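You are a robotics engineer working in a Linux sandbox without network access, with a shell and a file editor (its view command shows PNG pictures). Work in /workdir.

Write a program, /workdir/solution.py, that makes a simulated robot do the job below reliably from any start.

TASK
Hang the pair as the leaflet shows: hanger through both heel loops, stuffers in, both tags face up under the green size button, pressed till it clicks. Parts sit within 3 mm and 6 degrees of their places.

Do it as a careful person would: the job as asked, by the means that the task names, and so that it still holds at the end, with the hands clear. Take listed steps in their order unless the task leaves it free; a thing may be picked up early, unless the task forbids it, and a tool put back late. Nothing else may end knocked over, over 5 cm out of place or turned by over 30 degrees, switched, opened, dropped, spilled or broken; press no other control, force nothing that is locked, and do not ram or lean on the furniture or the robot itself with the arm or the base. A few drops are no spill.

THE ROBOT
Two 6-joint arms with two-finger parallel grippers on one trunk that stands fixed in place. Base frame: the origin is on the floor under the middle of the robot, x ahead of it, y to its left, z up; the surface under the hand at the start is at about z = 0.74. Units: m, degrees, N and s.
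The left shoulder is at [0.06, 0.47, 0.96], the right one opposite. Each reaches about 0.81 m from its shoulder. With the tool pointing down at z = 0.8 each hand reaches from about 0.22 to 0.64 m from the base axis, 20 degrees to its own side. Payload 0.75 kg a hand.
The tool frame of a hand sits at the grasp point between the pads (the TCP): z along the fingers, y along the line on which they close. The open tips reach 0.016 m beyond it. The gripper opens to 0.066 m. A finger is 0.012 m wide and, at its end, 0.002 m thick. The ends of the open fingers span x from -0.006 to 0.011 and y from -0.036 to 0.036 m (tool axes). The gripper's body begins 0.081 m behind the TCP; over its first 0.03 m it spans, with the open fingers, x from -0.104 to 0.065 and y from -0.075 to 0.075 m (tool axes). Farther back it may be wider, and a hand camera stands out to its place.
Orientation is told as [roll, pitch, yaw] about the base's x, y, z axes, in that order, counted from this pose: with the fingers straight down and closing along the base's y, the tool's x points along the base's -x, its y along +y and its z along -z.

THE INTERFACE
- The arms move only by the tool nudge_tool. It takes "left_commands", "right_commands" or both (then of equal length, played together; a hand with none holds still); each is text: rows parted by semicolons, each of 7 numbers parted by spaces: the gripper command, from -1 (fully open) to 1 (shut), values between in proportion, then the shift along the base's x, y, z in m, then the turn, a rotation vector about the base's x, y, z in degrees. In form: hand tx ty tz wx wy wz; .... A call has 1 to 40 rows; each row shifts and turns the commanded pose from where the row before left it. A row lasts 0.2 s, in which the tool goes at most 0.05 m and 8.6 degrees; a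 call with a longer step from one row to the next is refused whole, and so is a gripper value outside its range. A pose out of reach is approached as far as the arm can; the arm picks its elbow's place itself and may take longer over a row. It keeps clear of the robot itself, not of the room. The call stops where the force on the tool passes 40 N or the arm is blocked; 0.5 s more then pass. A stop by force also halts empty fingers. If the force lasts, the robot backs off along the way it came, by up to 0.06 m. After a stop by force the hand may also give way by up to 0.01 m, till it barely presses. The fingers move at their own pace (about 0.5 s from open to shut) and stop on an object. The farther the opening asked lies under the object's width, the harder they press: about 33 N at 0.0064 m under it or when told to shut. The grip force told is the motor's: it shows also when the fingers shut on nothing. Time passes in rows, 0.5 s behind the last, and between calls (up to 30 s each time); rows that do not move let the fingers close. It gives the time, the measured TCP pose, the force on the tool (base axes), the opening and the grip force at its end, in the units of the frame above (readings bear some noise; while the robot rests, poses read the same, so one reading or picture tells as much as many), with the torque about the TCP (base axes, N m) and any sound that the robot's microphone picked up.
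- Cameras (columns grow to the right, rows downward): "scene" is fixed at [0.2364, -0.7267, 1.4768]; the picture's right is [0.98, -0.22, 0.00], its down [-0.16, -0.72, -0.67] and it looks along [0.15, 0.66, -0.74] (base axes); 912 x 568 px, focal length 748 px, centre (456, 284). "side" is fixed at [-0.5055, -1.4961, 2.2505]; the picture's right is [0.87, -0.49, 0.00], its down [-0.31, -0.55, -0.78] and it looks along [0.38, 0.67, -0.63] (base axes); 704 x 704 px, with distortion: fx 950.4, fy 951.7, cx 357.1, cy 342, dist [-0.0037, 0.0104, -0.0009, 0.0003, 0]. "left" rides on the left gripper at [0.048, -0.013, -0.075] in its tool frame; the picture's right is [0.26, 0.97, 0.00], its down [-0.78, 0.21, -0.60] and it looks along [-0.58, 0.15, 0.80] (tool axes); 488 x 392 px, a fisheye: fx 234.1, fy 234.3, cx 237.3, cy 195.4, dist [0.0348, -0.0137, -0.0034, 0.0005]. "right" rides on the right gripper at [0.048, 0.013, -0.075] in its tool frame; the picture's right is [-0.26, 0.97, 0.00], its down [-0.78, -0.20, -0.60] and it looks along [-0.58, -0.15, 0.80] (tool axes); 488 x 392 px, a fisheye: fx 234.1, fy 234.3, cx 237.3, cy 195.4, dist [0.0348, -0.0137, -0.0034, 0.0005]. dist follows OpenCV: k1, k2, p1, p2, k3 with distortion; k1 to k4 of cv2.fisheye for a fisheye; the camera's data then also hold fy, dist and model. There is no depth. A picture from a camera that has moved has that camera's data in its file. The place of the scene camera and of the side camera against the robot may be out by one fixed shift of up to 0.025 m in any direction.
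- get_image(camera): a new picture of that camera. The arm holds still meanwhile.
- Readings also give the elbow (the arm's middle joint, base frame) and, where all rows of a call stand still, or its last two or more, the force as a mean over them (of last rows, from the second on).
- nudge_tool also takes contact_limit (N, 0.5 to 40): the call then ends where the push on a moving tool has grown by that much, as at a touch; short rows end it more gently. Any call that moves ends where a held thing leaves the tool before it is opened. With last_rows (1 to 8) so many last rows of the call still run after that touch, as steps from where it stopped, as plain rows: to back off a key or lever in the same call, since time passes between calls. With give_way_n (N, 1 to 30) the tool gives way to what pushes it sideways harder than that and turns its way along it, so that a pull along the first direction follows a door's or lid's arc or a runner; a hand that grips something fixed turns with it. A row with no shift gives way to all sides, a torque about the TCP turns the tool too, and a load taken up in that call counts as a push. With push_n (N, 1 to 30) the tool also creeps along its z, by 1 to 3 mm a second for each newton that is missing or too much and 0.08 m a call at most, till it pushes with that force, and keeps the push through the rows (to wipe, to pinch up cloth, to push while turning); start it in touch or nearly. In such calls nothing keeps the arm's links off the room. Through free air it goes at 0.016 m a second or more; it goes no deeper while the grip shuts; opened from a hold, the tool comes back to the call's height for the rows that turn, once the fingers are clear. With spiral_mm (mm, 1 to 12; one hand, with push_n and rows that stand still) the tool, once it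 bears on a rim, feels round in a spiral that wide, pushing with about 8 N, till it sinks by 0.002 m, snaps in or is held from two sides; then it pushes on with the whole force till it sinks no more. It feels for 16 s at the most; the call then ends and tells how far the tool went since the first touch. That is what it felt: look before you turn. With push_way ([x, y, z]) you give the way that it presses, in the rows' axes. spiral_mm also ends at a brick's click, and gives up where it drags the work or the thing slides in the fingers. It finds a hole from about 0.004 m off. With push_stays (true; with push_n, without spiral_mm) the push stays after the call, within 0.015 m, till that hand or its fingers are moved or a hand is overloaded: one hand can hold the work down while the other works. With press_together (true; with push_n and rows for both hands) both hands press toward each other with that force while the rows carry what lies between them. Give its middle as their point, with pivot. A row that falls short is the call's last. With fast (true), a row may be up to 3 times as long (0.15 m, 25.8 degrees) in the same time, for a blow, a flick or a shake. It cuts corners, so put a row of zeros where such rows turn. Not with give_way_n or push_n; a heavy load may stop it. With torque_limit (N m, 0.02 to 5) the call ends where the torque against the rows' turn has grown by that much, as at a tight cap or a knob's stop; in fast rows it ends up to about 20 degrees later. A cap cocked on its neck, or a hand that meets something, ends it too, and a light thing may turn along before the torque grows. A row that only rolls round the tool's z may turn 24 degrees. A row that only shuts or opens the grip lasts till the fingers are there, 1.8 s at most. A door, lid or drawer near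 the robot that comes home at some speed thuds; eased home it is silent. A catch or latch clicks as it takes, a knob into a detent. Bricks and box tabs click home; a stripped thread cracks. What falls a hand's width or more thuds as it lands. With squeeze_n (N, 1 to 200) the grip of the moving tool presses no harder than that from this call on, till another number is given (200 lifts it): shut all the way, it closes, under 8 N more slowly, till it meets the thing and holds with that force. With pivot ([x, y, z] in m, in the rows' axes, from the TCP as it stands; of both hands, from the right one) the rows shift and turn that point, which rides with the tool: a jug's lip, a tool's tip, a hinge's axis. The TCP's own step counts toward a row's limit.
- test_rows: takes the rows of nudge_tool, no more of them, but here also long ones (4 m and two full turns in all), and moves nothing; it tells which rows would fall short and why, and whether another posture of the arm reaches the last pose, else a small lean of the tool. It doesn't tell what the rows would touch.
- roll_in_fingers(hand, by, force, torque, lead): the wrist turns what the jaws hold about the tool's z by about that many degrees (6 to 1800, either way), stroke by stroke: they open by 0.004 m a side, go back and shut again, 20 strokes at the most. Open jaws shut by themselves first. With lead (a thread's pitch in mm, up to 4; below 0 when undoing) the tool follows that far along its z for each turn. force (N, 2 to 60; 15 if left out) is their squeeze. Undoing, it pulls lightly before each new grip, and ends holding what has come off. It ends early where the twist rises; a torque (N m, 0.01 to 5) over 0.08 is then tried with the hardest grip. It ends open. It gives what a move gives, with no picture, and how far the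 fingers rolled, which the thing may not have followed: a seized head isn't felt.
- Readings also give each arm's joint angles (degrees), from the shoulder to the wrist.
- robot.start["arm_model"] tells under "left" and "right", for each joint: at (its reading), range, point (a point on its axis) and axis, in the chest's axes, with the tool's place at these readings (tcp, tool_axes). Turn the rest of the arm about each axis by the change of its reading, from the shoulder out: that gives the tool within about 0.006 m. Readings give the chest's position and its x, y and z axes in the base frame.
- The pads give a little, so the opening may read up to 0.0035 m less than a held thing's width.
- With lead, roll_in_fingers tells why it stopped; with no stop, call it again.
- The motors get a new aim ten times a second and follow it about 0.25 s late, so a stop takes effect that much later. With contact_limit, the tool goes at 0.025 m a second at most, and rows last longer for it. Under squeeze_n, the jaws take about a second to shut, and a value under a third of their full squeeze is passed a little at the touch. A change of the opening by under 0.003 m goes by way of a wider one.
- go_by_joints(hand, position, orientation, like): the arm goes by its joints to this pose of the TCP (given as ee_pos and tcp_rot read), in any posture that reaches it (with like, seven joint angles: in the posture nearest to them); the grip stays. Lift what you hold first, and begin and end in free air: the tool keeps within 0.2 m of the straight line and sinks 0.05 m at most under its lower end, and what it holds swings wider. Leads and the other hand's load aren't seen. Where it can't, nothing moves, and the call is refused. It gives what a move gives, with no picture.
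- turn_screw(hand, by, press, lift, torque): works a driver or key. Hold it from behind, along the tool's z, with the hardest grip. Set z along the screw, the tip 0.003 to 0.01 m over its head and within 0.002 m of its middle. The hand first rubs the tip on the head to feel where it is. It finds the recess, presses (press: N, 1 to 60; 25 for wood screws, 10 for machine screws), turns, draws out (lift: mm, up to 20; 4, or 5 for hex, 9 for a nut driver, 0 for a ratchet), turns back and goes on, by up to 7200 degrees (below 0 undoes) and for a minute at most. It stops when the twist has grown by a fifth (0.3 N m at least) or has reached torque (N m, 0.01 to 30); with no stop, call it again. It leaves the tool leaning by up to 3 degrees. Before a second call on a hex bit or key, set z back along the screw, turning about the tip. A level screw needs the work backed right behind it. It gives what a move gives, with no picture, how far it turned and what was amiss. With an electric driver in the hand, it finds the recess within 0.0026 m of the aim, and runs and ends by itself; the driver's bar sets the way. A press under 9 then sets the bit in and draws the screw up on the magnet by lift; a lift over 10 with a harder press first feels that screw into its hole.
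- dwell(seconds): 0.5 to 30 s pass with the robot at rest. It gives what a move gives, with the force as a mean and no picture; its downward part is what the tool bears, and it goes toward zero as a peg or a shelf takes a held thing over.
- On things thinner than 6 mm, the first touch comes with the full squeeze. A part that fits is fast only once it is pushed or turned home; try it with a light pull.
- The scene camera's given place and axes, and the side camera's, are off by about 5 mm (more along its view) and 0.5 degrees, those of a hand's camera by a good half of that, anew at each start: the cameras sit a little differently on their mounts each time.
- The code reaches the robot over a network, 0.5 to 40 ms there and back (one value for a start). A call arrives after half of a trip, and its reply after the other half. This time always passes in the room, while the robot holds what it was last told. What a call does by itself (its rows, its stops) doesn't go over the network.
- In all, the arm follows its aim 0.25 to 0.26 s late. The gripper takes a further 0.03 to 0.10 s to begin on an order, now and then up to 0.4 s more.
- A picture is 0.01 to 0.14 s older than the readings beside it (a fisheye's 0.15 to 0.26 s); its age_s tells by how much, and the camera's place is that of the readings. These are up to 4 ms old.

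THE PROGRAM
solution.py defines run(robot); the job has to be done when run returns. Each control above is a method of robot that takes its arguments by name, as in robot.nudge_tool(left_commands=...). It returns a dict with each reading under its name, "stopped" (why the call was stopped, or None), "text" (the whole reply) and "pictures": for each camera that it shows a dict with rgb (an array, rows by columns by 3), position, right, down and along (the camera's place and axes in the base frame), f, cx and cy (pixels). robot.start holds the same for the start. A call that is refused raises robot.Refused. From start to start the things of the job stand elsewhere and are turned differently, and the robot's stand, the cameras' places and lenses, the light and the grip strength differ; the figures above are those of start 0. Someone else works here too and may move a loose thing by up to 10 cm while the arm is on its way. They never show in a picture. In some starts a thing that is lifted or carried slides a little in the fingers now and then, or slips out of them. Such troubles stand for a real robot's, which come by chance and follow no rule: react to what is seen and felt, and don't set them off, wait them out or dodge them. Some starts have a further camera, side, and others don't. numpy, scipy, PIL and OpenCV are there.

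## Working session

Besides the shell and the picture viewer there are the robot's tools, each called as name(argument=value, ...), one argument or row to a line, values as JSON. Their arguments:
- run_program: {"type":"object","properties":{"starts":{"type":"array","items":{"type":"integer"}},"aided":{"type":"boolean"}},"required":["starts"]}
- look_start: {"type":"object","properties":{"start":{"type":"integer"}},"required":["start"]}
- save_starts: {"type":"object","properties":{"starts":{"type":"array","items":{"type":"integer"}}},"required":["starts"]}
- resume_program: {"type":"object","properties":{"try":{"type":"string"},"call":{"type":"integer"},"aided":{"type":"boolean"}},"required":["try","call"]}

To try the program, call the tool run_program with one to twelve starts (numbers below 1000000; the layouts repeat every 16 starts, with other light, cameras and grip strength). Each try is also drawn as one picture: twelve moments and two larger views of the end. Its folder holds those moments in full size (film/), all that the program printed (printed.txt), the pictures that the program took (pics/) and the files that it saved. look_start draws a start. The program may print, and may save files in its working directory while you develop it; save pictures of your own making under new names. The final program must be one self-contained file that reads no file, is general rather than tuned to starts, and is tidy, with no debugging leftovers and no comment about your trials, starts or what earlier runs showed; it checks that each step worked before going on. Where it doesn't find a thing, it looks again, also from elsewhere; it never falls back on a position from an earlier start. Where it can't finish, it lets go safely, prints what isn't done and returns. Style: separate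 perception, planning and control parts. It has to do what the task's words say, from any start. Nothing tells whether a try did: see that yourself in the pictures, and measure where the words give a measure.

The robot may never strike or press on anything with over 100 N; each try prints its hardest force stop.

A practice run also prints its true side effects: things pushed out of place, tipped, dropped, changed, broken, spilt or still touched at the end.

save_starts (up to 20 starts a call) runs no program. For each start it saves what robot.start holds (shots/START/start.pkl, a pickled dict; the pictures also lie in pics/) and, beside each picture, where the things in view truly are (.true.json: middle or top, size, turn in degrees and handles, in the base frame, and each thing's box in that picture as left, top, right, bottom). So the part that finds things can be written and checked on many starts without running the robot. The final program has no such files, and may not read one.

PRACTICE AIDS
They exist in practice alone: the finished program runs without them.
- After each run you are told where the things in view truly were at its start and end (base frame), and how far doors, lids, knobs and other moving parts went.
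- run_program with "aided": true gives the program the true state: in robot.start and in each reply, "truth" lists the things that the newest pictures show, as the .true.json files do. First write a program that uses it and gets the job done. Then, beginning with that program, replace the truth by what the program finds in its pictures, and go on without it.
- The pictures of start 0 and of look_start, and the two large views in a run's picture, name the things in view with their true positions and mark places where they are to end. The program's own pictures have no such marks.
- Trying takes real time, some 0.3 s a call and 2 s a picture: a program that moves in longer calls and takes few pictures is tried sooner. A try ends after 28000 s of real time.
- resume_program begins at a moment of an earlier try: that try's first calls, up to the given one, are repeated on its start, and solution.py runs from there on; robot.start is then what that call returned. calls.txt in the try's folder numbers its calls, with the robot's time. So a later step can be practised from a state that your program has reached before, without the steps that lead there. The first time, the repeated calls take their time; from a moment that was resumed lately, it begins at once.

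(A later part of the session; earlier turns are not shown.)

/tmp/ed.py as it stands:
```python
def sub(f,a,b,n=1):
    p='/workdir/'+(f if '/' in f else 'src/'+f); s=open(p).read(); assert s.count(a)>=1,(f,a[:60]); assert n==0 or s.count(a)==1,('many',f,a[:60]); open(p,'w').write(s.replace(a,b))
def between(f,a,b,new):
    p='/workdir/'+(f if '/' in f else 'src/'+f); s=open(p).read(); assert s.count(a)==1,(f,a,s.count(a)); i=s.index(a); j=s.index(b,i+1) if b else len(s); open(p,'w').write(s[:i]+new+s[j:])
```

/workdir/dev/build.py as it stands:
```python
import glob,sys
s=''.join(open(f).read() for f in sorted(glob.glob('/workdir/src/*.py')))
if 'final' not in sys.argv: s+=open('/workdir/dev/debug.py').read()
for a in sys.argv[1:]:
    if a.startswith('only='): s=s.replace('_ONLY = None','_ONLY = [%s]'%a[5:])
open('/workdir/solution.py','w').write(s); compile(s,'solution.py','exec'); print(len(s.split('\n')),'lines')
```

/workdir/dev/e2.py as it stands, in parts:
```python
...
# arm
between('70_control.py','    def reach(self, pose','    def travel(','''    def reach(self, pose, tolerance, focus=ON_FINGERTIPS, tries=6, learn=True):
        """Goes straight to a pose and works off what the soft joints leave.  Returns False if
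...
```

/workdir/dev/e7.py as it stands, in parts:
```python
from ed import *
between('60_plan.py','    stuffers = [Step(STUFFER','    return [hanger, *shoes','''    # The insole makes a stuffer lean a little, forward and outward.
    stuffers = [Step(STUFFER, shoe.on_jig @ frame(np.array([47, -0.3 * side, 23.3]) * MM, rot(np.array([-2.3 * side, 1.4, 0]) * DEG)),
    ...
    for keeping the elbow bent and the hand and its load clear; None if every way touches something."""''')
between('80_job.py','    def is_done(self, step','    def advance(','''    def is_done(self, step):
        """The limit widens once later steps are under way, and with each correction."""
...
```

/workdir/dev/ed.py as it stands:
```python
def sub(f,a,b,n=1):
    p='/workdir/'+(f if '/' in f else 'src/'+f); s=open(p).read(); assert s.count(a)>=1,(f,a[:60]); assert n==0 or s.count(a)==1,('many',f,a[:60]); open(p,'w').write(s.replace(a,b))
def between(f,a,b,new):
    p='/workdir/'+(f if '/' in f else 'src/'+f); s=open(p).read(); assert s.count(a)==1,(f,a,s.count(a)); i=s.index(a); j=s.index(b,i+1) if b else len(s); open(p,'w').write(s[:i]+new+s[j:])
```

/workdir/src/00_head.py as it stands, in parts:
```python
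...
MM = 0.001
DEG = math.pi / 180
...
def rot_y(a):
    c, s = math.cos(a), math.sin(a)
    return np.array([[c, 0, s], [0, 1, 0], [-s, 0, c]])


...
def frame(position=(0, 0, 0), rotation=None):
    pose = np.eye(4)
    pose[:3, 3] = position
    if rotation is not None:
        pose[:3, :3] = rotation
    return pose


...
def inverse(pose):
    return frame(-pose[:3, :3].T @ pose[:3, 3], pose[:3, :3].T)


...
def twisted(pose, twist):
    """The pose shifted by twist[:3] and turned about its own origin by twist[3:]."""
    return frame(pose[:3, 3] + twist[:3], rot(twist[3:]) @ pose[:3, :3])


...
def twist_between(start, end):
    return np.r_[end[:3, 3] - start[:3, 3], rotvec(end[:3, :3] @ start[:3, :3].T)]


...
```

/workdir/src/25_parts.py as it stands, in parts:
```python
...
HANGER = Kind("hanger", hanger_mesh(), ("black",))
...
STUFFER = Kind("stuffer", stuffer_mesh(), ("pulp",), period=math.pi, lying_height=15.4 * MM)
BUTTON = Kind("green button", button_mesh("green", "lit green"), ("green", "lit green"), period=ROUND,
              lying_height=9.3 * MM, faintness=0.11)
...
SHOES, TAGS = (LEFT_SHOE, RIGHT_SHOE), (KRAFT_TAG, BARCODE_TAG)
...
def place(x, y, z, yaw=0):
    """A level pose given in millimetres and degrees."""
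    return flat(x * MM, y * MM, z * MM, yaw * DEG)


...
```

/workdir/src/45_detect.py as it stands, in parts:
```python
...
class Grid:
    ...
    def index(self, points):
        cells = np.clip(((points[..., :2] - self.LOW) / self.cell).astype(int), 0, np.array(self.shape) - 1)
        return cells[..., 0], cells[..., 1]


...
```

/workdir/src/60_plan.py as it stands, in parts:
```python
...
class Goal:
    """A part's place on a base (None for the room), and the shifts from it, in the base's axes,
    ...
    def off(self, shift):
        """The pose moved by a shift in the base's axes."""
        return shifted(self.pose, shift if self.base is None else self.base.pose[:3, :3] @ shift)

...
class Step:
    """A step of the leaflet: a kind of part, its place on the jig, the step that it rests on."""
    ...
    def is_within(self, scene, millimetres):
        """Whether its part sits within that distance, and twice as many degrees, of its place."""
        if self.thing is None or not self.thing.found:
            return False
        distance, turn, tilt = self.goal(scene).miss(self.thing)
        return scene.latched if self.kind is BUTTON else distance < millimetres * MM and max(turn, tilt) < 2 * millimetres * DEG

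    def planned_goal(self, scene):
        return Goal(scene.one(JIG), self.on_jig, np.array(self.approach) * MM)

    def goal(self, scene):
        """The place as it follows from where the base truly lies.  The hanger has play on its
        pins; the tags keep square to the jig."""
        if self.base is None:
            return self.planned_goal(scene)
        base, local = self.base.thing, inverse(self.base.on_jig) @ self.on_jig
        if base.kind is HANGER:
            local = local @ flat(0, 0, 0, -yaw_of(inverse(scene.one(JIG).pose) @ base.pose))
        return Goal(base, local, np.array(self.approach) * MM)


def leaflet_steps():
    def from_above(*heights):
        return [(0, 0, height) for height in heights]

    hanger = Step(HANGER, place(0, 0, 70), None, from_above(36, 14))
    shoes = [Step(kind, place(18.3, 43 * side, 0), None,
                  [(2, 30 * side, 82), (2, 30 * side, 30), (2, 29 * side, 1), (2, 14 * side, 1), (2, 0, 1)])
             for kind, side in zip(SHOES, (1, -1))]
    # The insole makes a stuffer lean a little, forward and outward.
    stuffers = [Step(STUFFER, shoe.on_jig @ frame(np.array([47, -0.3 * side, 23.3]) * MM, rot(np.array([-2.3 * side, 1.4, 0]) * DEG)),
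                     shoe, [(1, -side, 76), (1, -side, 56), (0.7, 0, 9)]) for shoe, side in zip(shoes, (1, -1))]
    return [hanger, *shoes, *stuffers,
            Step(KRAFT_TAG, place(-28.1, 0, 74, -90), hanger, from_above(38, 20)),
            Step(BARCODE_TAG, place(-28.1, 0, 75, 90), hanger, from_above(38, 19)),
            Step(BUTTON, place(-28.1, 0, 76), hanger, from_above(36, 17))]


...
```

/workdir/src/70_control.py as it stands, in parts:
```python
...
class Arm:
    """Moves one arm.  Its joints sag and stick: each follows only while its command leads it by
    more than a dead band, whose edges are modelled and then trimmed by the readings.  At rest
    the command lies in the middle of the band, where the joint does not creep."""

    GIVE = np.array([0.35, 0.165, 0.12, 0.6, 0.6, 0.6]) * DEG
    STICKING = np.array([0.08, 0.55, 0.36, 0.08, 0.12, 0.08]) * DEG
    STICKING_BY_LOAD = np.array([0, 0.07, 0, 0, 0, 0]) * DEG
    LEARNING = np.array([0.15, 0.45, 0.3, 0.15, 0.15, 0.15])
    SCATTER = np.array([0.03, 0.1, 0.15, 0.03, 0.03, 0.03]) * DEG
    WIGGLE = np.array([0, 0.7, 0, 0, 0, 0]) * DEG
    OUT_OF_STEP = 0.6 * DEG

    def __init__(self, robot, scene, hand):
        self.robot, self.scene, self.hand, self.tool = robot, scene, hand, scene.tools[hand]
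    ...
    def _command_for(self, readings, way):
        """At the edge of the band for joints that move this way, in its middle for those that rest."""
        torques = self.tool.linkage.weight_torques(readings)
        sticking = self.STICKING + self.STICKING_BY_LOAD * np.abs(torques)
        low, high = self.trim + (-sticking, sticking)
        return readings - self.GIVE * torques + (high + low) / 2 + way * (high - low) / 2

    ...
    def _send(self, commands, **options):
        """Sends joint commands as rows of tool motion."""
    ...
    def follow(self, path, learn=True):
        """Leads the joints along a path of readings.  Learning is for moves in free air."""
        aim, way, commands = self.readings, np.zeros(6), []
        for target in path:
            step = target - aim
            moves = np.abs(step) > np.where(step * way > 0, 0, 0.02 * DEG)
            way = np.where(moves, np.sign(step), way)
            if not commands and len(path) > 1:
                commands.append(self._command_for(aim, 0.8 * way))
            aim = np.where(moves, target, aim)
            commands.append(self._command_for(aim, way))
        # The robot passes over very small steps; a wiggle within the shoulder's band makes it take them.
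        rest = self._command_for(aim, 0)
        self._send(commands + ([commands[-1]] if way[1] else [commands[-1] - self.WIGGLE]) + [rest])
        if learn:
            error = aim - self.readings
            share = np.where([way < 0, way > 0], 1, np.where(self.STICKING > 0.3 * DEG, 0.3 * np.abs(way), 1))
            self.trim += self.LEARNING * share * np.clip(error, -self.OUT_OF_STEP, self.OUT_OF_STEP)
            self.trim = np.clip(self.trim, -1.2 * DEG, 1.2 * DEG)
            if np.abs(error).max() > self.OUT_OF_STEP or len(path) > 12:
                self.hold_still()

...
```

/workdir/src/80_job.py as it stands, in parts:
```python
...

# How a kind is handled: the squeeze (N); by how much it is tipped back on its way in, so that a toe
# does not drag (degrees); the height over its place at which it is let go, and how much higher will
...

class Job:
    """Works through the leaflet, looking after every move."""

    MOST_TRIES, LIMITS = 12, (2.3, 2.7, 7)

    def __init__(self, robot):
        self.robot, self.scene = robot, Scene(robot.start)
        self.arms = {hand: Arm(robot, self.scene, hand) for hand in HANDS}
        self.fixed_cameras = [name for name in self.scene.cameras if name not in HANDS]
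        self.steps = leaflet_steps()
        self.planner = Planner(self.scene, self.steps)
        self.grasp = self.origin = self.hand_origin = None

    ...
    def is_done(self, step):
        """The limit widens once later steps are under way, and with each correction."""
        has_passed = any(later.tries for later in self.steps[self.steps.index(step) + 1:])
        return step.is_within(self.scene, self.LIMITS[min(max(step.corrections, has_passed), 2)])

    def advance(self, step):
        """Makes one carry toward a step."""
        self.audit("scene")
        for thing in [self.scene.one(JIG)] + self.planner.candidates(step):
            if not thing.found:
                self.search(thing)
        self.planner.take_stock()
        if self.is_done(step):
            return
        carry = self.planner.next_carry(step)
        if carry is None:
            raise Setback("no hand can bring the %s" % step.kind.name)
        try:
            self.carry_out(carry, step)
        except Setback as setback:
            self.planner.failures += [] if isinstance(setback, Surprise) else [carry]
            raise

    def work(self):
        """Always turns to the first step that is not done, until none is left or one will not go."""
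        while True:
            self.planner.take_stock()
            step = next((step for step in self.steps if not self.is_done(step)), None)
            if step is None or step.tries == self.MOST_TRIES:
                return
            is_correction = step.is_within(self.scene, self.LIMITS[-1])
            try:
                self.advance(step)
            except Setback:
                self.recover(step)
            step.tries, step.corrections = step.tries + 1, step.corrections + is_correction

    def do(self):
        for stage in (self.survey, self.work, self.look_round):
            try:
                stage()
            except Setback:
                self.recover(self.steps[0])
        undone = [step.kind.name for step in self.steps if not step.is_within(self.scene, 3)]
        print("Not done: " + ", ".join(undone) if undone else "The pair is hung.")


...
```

View /workdir/v/o.png

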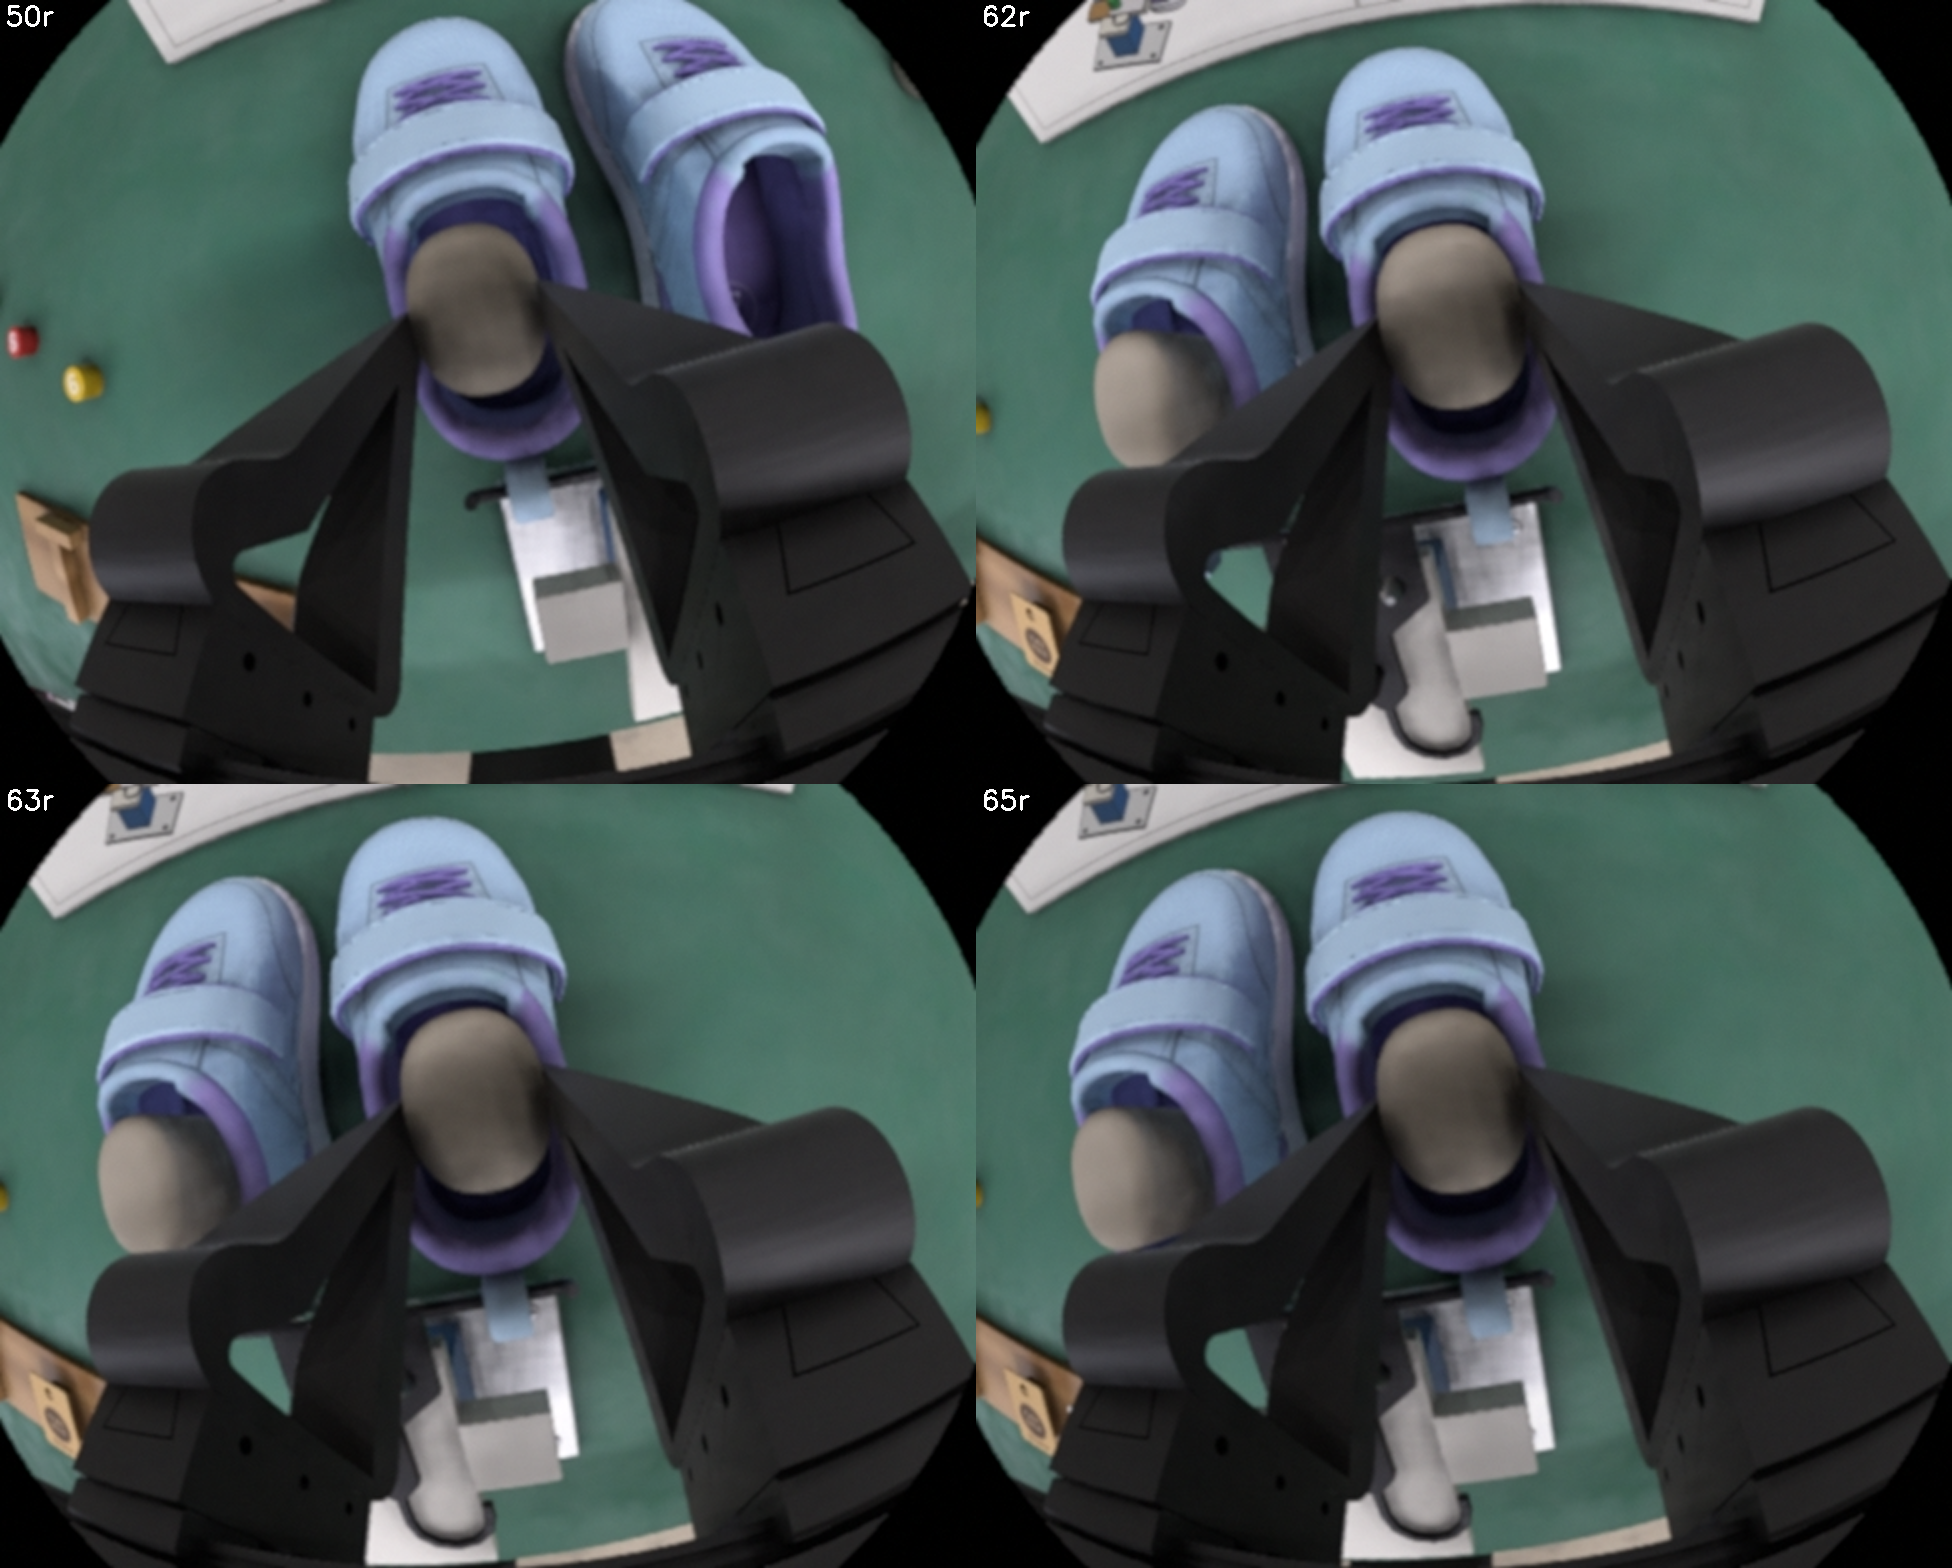

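```bash
cd /workdir/dev && python cmp.py 023_start13 62 63 64 65 66 67 68 72 74 76 77 2>&1 | grep -E "pic|right shoe"; cd ..; cat src/30_camera.py | sed -n 95,335p
```

```text
pic 62 right jig [ 426.5 -101.8  739.9] -0.2
  right shoe   est [ 526.5 -144.2  740.5] 0.3 true [ 532. -142.] 0.74 1.0
pic 63 right jig [ 426.5 -101.8  739.9] -0.2
  right shoe   est [ 526.1 -144.5  740.3] 0.4 true [ 531. -143.] 0.74 1.0
pic 64 right jig [ 426.5 -101.8  739.9] -0.2
  right shoe   est [ 525.7 -144.4  740.3] 0.6 true [ 531. -143.] 0.74 1.0
pic 65 right jig [ 426.5 -101.8  739.9] -0.2
  right shoe   est [ 525.  -144.7  740.2] 0.6 true [ 529. -143.] 0.74 1.0
pic 66 right jig [ 426.5 -101.8  739.9] -0.2
  right shoe   est [ 524.8 -144.7  740.2] 0.8 true [ 529. -143.] 0.74 1.0
pic 67 scene jig [ 426.5 -101.8  739.9] -0.2
  right shoe   est [ 524.8 -144.7  740.1] 0.8 true [ 529. -143.] 0.74 1.0
pic 68 left jig [ 426.6 -101.9  739.9] -0.2
  right shoe   est [ 524.9 -144.8  740.1] 0.8 true [ 529. -143.] 0.74 1.0
pic 72 left jig [ 426.7 -101.9  739.9] -0.2
  right shoe   est [ 524.9 -144.8  740.1] 0.8 true [ 529. -143.] 0.74 1.0
pic 74 left jig [ 426.7 -101.9  739.9] -0.2
  right shoe   est [ 524.8 -144.6  740.1] 0.8 true [ 529. -143.] 0.74 1.0
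pic 76 left jig [ 426.7 -101.8  739.9] -0.2
  right shoe   est [ 524.5 -144.3  740. ] 0.8 true [ 529. -143.] 0.74 1.0
pic 77 scene jig [ 426.7 -101.8  739.9] -0.2
  right shoe   est [ 524.5 -144.3  740. ] 0.8 true [ 529. -143.] 0.74 1.0
        corners = (mesh.vertices - eye)[mesh.faces[front]]
        walls = np.float32(unit(np.cross(np.roll(corners, -1, axis=1), corners)).transpose(1, 2, 0))
        for chunk in np.array_split(near, 1 + len(near) * len(front) // 60000):
            local = np.float32(rays[chunk] @ pose[:3, :3])
            inside = np.minimum(np.minimum(local @ walls[0], local @ walls[1]), local @ walls[2])
            ray, face = np.divmod(np.flatnonzero(inside > -1e-7), len(front))
            face = front[face]
            reach = heights[face] / np.maximum(-np.sum(local[ray] * mesh.normals[face], 1), 1e-9)
            order = np.argsort(-reach)
            ray, face, reach = chunk[ray[order]], face[order], reach[order]
            closer = reach < depth[ray]
            depth[ray[closer]] = reach[closer]
            material[ray[closer]] = mesh.materials[face[closer]]
    return depth, material


class Outline:
    """Points along the edges of one body that should show as a change of material."""

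    def __init__(self, view, mesh, pose, spacing=2.0, most=260):
        picture, bodies = view.picture, view.bodies + [(mesh, pose)]
        front = mesh.normals @ inverse(pose)[:3, 3] > mesh.offsets
        one, other = front[mesh.edge_faces.T]
        edges = mesh.edges[(one != other) | (mesh.marked & one)]
        ends = apply(pose, mesh.vertices)[edges]
        lengths = np.linalg.norm(np.diff(unit(ends), axis=1)[:, 0], axis=1) * picture.focal[0]
        run = np.cumsum(lengths)
        marks = np.arange(0.3, run[-1], max(spacing, run[-1] / (4 * most)))
        index = np.searchsorted(run, marks)
        share = (1 - (run[index] - marks) / lengths[index])[:, None]
        points = ends[index, 0] * (1 - share) + ends[index, 1] * share
        pixels = picture.project(points)
        keep = np.flatnonzero(picture.shows(pixels))
        along = unit(ends[index, 1] - ends[index, 0])
        normals = unit(picture.project(points + 1e-4 * along) - pixels) @ [[0, 1], [-1, 0]]
        depth, _ = cast(unit(points[keep]), bodies, view.ground)
        keep = keep[depth > np.linalg.norm(points[keep], axis=1) - 0.7 * MM]
        sides = np.vstack([pixels[keep] - 1.3 * normals[keep], pixels[keep] + 1.3 * normals[keep]])
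        pairs = view.materials(picture.rays(sides), bodies).reshape(2, -1).T
        useful = np.flatnonzero((pairs[:, 0] != pairs[:, 1]) & np.all(pairs != MATERIAL["unknown"], 1))
        if len(useful) > most:
            useful = useful[np.linspace(0, len(useful) - 1, most).astype(int)]
        keep = keep[useful]
        self.picture, self.pairs = picture, pairs[useful]
        self.points = apply(inverse(pose), points[keep])
        self.pixels, self.normals = pixels[keep], normals[keep]
        self.offsets = self.strengths = None

    def __len__(self):
        return len(self.points)

    def scan(self, reach):
        """Finds, across each edge, how well every place matches the expected contrast."""
        steps = np.arange(-reach - 2, reach + 3)
        lines = self.pixels[:, None] + steps[:, None] * self.normals[:, None]
        along = 0.8 * (self.normals @ [[0, 1], [-1, 0]])[:, None]
        colours = (self.picture.colours(lines - along) + self.picture.colours(lines + along)) / 2
        features = shade_features(colours)
        change = features[:, 2:] - features[:, :-2]
        expected = (LIT_OR_SHADED[:, self.pairs[:, 1]] - LIT_OR_SHADED[:, self.pairs[:, 0]])[:, :, None]
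        match = np.maximum(np.sum(change * unit(expected), axis=3), 0)
        agreement = match / (np.linalg.norm(change, axis=2) + 1e-6)
        quality = np.max(agreement ** 2 * np.tanh(match / (0.03 + 0.25 * np.linalg.norm(expected, axis=3))), axis=0)
        slope = np.linalg.norm(colours[:, 2:] - colours[:, :-2], axis=2)
        before, peak, after = slope[:, :-2], slope[:, 1:-1], slope[:, 2:]
        crest = (peak >= before) & (peak > after)
        self.offsets = steps[2:-2] + np.where(
            crest, 0.5 * (after - before) / np.maximum(2 * peak - before - after, 1e-6), 0)
        self.strengths = quality[:, 1:-1] * crest
        return self

    def moved(self, pose):
        """How far each point has gone across its edge with the body at this pose."""
        return np.sum((self.picture.project(apply(pose, self.points)) - self.pixels) * self.normals, 1)

    def matches(self, pose, width):
        """Misfit in pixels of each point to its likeliest edge, and the weight of that."""
        gaps = self.offsets - self.moved(pose)[:, None]
        weights = self.strengths * np.exp(-0.5 * (gaps / width) ** 2)
        best = np.argmax(weights, axis=1)[:, None]
        return np.take_along_axis(gaps, best, 1)[:, 0], np.take_along_axis(weights, best, 1)[:, 0]

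    def gradient(self, pose):
        """Pixels across each edge for a twist of the body in its own frame."""
        points = apply(pose, self.points)
        base = self.picture.project(points)
        across = np.array([np.sum((self.picture.project(points + 1e-5 * axis) - base) * self.normals, 1)
                           for axis in pose[:3, :3].T]).T / 1e-5
        return np.c_[across, np.cross(self.points, across)]

    def shift_scores(self, reach, coarse=1):
        """Mean edge match of the outline for every shift up to reach steps of coarse pixels."""
        features = self.picture.coarse_features if coarse > 1 else self.picture.features
        size = (2 * reach + 1, 2 * reach + 1)
        total = np.zeros(size, np.float32)
        chosen = np.linspace(0, len(self) - 1, min(len(self), 110)).astype(int)
        for pixel, normal, pair in zip(self.pixels[chosen] / coarse, self.normals[chosen], self.pairs[chosen]):
            a, b = (cv2.getRectSubPix(features, size, tuple(map(float, pixel + s * normal)))
                    for s in (-1.3, 1.3))
            expected = PALETTE_FEATURES[pair[1]] - PALETTE_FEATURES[pair[0]]
            contrast = math.sqrt(expected @ expected)
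            change = b - a
            match = np.maximum(change.reshape(-1, 3) @ (expected / contrast), 0).reshape(size)
            agreement = match * match / (np.einsum("ijk,ijk->ij", change, change) + 1e-9)
            total += agreement * np.tanh(match / (0.04 + 0.3 * contrast))
        return total / len(chosen)


GOOD_MATCH, SURE_MATCH = 0.27, 0.45


@dataclass
class View:
    """A picture and what is expected in it, in the camera's frame.  If given, `is_plain` tells of
    points in the table's plane whether bare table shows there."""
    picture: Picture
    ground: np.ndarray
    bodies: list
    is_plain: object = None

    def materials(self, rays, bodies):
        depth, materials = cast(rays, bodies, self.ground)
        if self.is_plain:
            materials[(materials == MATERIAL["table"]) & ~self.is_plain(rays * depth[:, None])] = MATERIAL["unknown"]
        return self.picture.looks[materials]

    def outline(self, mesh, pose):
        return Outline(self, mesh, pose)


class EdgeFit:
    """The pose of a mesh that best matches a picture, given the covariance `spread` of a guess.

    `information` and `pull` are the picture's evidence on the twist from the guess, `score` is
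    the mean match of the `count` visible edge points, `surprise` the twist's squared distance."""

    FEWEST = 14

    def __init__(self, view, mesh, guess, spread, roughness, start=np.zeros(6)):
        self.view, self.mesh, self.guess, self.spread = view, mesh, guess, spread
        self.twist, self.score, self.surprise = start, 0.0, 0.0
        self.information, self.pull = np.zeros((6, 6)), np.zeros(6)
        self.pixel = np.linalg.norm(apply(guess, mesh.centre)) / view.picture.focal[0]
        self.slack = roughness / self.pixel
        self.outline = view.outline(mesh, self.pose)
        self.width, self.other_starts = 1.0, []

    @property
    def pose(self):
        return self.guess @ frame(self.twist[:3], rot(self.twist[3:]))

    @property
    def count(self):
        return len(self.outline)

    @property
    def merit(self):
        """The score, less what few points may score by chance."""
        return self.score - 0.6 / math.sqrt(self.count + 1)

    def _blurs(self, spread):
        """The main twists of a covariance, and how many pixels the edges move with each."""
        values, vectors = np.linalg.eigh(spread)
        root = vectors * np.sqrt(np.maximum(values, 0))
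        _, pixels, ways = np.linalg.svd(self.outline.gradient(self.pose) @ root, full_matrices=False)
        return ways @ root.T, pixels / math.sqrt(self.count)

    def search(self):
        """Slides the outline over the picture to where it matches best, and notes from where
        else to start for the twists that no sliding makes up for."""
        if self.count < self.FEWEST:
            return self
        self.width = np.linalg.norm(self._blurs(self.spread)[1])
        if self.width < 1.5:
            return self
        middle = self.outline.points.mean(axis=0)
        pixels = self.view.picture.project(apply(self.pose, middle + 1e-5 * np.eye(4, 3, -1)))
        slope = (pixels[1:] - pixels[0]).T / 1e-5 @ lever(middle)[:3]
        scatter = slope @ self.spread @ slope.T + np.eye(2)
        gain = self.spread @ slope.T @ np.linalg.inv(scatter)
        twists, blurs = self._blurs(self.spread - gain @ slope @ self.spread)
        self.width = np.linalg.norm(blurs)
        self.other_starts = [times * twist for times in (1.2, -1.2, 2.4, -2.4)
                             for twist, blur in zip(twists[:2], blurs) if abs(times) * blur > 3.5]
        reach = 3 * math.sqrt(np.linalg.eigvalsh(scatter)[1])
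        coarse = 2 if reach > 14 and self.mesh.radius / self.pixel > 28 else 1
        reach = int(min(reach / coarse + 1, 45))
        scores = cv2.GaussianBlur(self.outline.shift_scores(reach, coarse), (0, 0),
                                  float(np.clip(0.4 * self.width / coarse, 0.5, 2.0)))
        shifts = coarse * (np.argwhere(np.ones_like(scores))[:, ::-1] - reach)
        merit = scores.ravel() * np.exp(-0.02 * np.sum((shifts @ np.linalg.inv(scatter)) * shifts, axis=1))
        self.twist, self.score = self.twist + gain @ shifts[np.argmax(merit)], merit.max()
        return self

    def refine(self):
        """Draws the edges onto those of the picture, with an ever narrower window."""
        narrowest = max(1.0, self.slack)
        width = float(np.clip(1.3 * self.width, 1.6 * narrowest, 8.0))
        while self.count >= self.FEWEST:
            if np.abs(self.outline.moved(self.pose)).mean() > 1.5:
                self.outline = self.view.outline(self.mesh, self.pose)
                if self.count < self.FEWEST:
                    break
            self.outline.scan(int(2 * width + 3))
            for _ in range(2):
                self._step(width)
            if width == narrowest:
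                self.score = self.outline.matches(self.pose, width)[1].mean()
                self.surprise = self.twist @ np.linalg.solve(self.spread, self.twist)
                return self
            width = max(narrowest, width / 1.5)
        self.score = 0.0
        return self

    def _step(self, width):
        """One Gauss-Newton step.  Each kind of edge may be biased, as blur and glare shift it."""
        gaps, weights = self.outline.matches(self.pose, width)
        gradient = self.outline.gradient(self.pose)
        low, high = self.outline.pairs.T
        kinds = np.minimum(low, high) * len(MATERIAL) + np.maximum(low, high)
        biases = (kinds[:, None] == np.unique(kinds)) * np.sign(high - low)[:, None]
        columns = np.c_[gradient, biases * math.hypot(0.25, 0.5 * self.slack)]
        weighted = columns.T * (weights / (0.8 * width) ** 2)
        normal, pull = weighted @ columns, weighted @ (gaps + gradient @ self.twist)
        hidden = normal[:6, 6:] @ np.linalg.inv(normal[6:, 6:] + np.eye(len(pull) - 6))
        self.information = normal[:6, :6] - hidden @ normal[6:, :6]
        self.pull = pull[:6] - hidden @ pull[6:]
        self.twist = self.spread @ np.linalg.solve(np.eye(6) + self.information @ self.spread, self.pull)


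def best_fit(view, mesh, guess, spread, roughness):
    """Fits from further starts until one fit is sure."""
    best = EdgeFit(view, mesh, guess, spread, roughness).search().refine()
    for start in list(best.other_starts):
        if best.merit > SURE_MATCH:
            break
        fit = EdgeFit(view, mesh, guess, spread, roughness, start).search().refine()
        best = max(best, fit, key=lambda one: one.merit - 0.003 * one.surprise)
    return best
```

```bash
cd /workdir/dev && cat > e10.py <<'EOF'
from ed import *
sub('70_control.py','STICKING = np.array([0.08, 0.55,','STICKING = np.array([0.13, 0.55,')
sub('70_control.py','''        rest = self._command_for(aim, 0)
        self._send(commands + ([commands[-1]] if way[1] else [commands[-1] - self.WIGGLE]) + [rest])
''','''        pause = [commands[-1]] * (len(path) == 1) + [commands[-1] - self.WIGGLE * (way[1] == 0)]
        self._send(commands + pause + [self._command_for(aim, 0)])
''')
between('60_plan.py','''        """The place as it follows from where the base truly lies.''','def leaflet_steps','''        """The place as it follows from where the base truly lies.  The tags keep square to the jig
        though the hanger has play on its pins; a stuffer makes up for half of what its shoe is off."""
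        planned = self.planned_goal(scene)
        if self.base is None:
            return planned
        base, local = self.base.thing, inverse(self.base.on_jig) @ self.on_jig
        shares = (0, 0, 0, 0, 0, 1) if base.kind is HANGER else (0.5, 0.5, 0, 0, 0, 0)
        local = twisted(local, shares * twist_between(local, inverse(base.pose) @ planned.pose))
        return Goal(base, local, planned.approach)


''')
between('60_plan.py','''    shoes = [Step(kind, place(18.3''','''    return [hanger, *shoes''','''    shoes = [Step(kind, place(18.3, 42.7 * side, 0), None,
                  [(2, 30 * side, 82), (2, 30 * side, 30), (2, 29 * side, 1), (2, 14 * side, 1), (2, 0, 1)])
             for kind, side in zip(SHOES, (1, -1))]
    on_insole = frame(np.array([46.8, 0, 23.3]) * MM, rot_y(1.4 * DEG))
    stuffers = [Step(STUFFER, shoe.on_jig @ on_insole, shoe, [(1, -side, 76), (1, -side, 56), (0.7, 0, 10)])
                for shoe, side in zip(shoes, (1, -1))]
''')
between('80_job.py','# How a kind is handled','class Job','''@dataclass
class Handling:
    """How a kind of part is handled; in newtons, millimetres and degrees."""
    squeeze: float
    spot: tuple             # the spot of the part whose place counts
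    size: float             # turns count as they show this far from the spot
    drop: float = 0.0       # the height over its place at which it is let go
    slack: float = 1.0      # how much higher or lower will do
    tolerance: float = 1.0  # how exactly it is led in
    accuracy: float = 1.2   # how exactly it is held before it is let go
    limit: float = 2.4      # how exactly it has to lie then
    lean: float = 0.0       # how far it is tipped back on its way in, so that a toe does not drag


HANDLING = {HANGER: Handling(25, (0, 0, 0), 30, slack=2),
            BUTTON: Handling(25, (0, 0, 0), 20),
            STUFFER: Handling(12, (0, 0, 15), 30, drop=3.4, slack=1.5, tolerance=1.5, accuracy=0.9),
            **dict.fromkeys(SHOES, Handling(25, (60, 0, 55), 50, drop=1, tolerance=1.5, accuracy=1.1, limit=1.8, lean=3)),
            **dict.fromkeys(TAGS, Handling(12, (0, 0, 0), 25, drop=0.5, slack=5))}


''')
sub('80_job.py','''    MOST_TRIES, LIMITS = 12, (2.3, 2.7, 7)
''','''    MOST_TRIES, MOST_CORRECTIONS = 12, 3
    WIDER_LIMIT, ASKED_LIMIT, WIDEST_LIMIT = 2.5, 3, 7
''')
between('80_job.py','''        """The limit widens once later''','    def advance','''        """The limit widens once a step has been corrected or later ones are under way."""
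        if step.corrections == self.MOST_CORRECTIONS:
            return step.is_within(self.scene, self.WIDEST_LIMIT)
        if step.corrections or any(later.tries for later in self.steps[self.steps.index(step) + 1:]):
            return step.is_within(self.scene, self.WIDER_LIMIT)
        return step.is_within(self.scene, HANDLING[step.kind].limit)

''')
sub('80_job.py','self.LIMITS[-1])','self.WIDEST_LIMIT)')
sub('80_job.py','step.is_within(self.scene, 3)','step.is_within(self.scene, self.ASKED_LIMIT)')
EOF
python e10.py && sed -i 's/(60, 0, 55), 50, drop/(40, 0, 55), 50, drop/' ../src/80_job.py && python build.py && grep -n "LIMIT" ../src/*
```

```text
2726 lines
../src/80_job.py:30:    WIDER_LIMIT, ASKED_LIMIT, WIDEST_LIMIT = 2.5, 3, 7
../src/80_job.py:347:            return step.is_within(self.scene, self.WIDEST_LIMIT)
../src/80_job.py:349:            return step.is_within(self.scene, self.WIDER_LIMIT)
../src/80_job.py:377:            is_correction = step.is_within(self.scene, self.WIDEST_LIMIT)
../src/80_job.py:390:        undone = [step.kind.name for step in self.steps if not step.is_within(self.scene, self.ASKED_LIMIT)]
```

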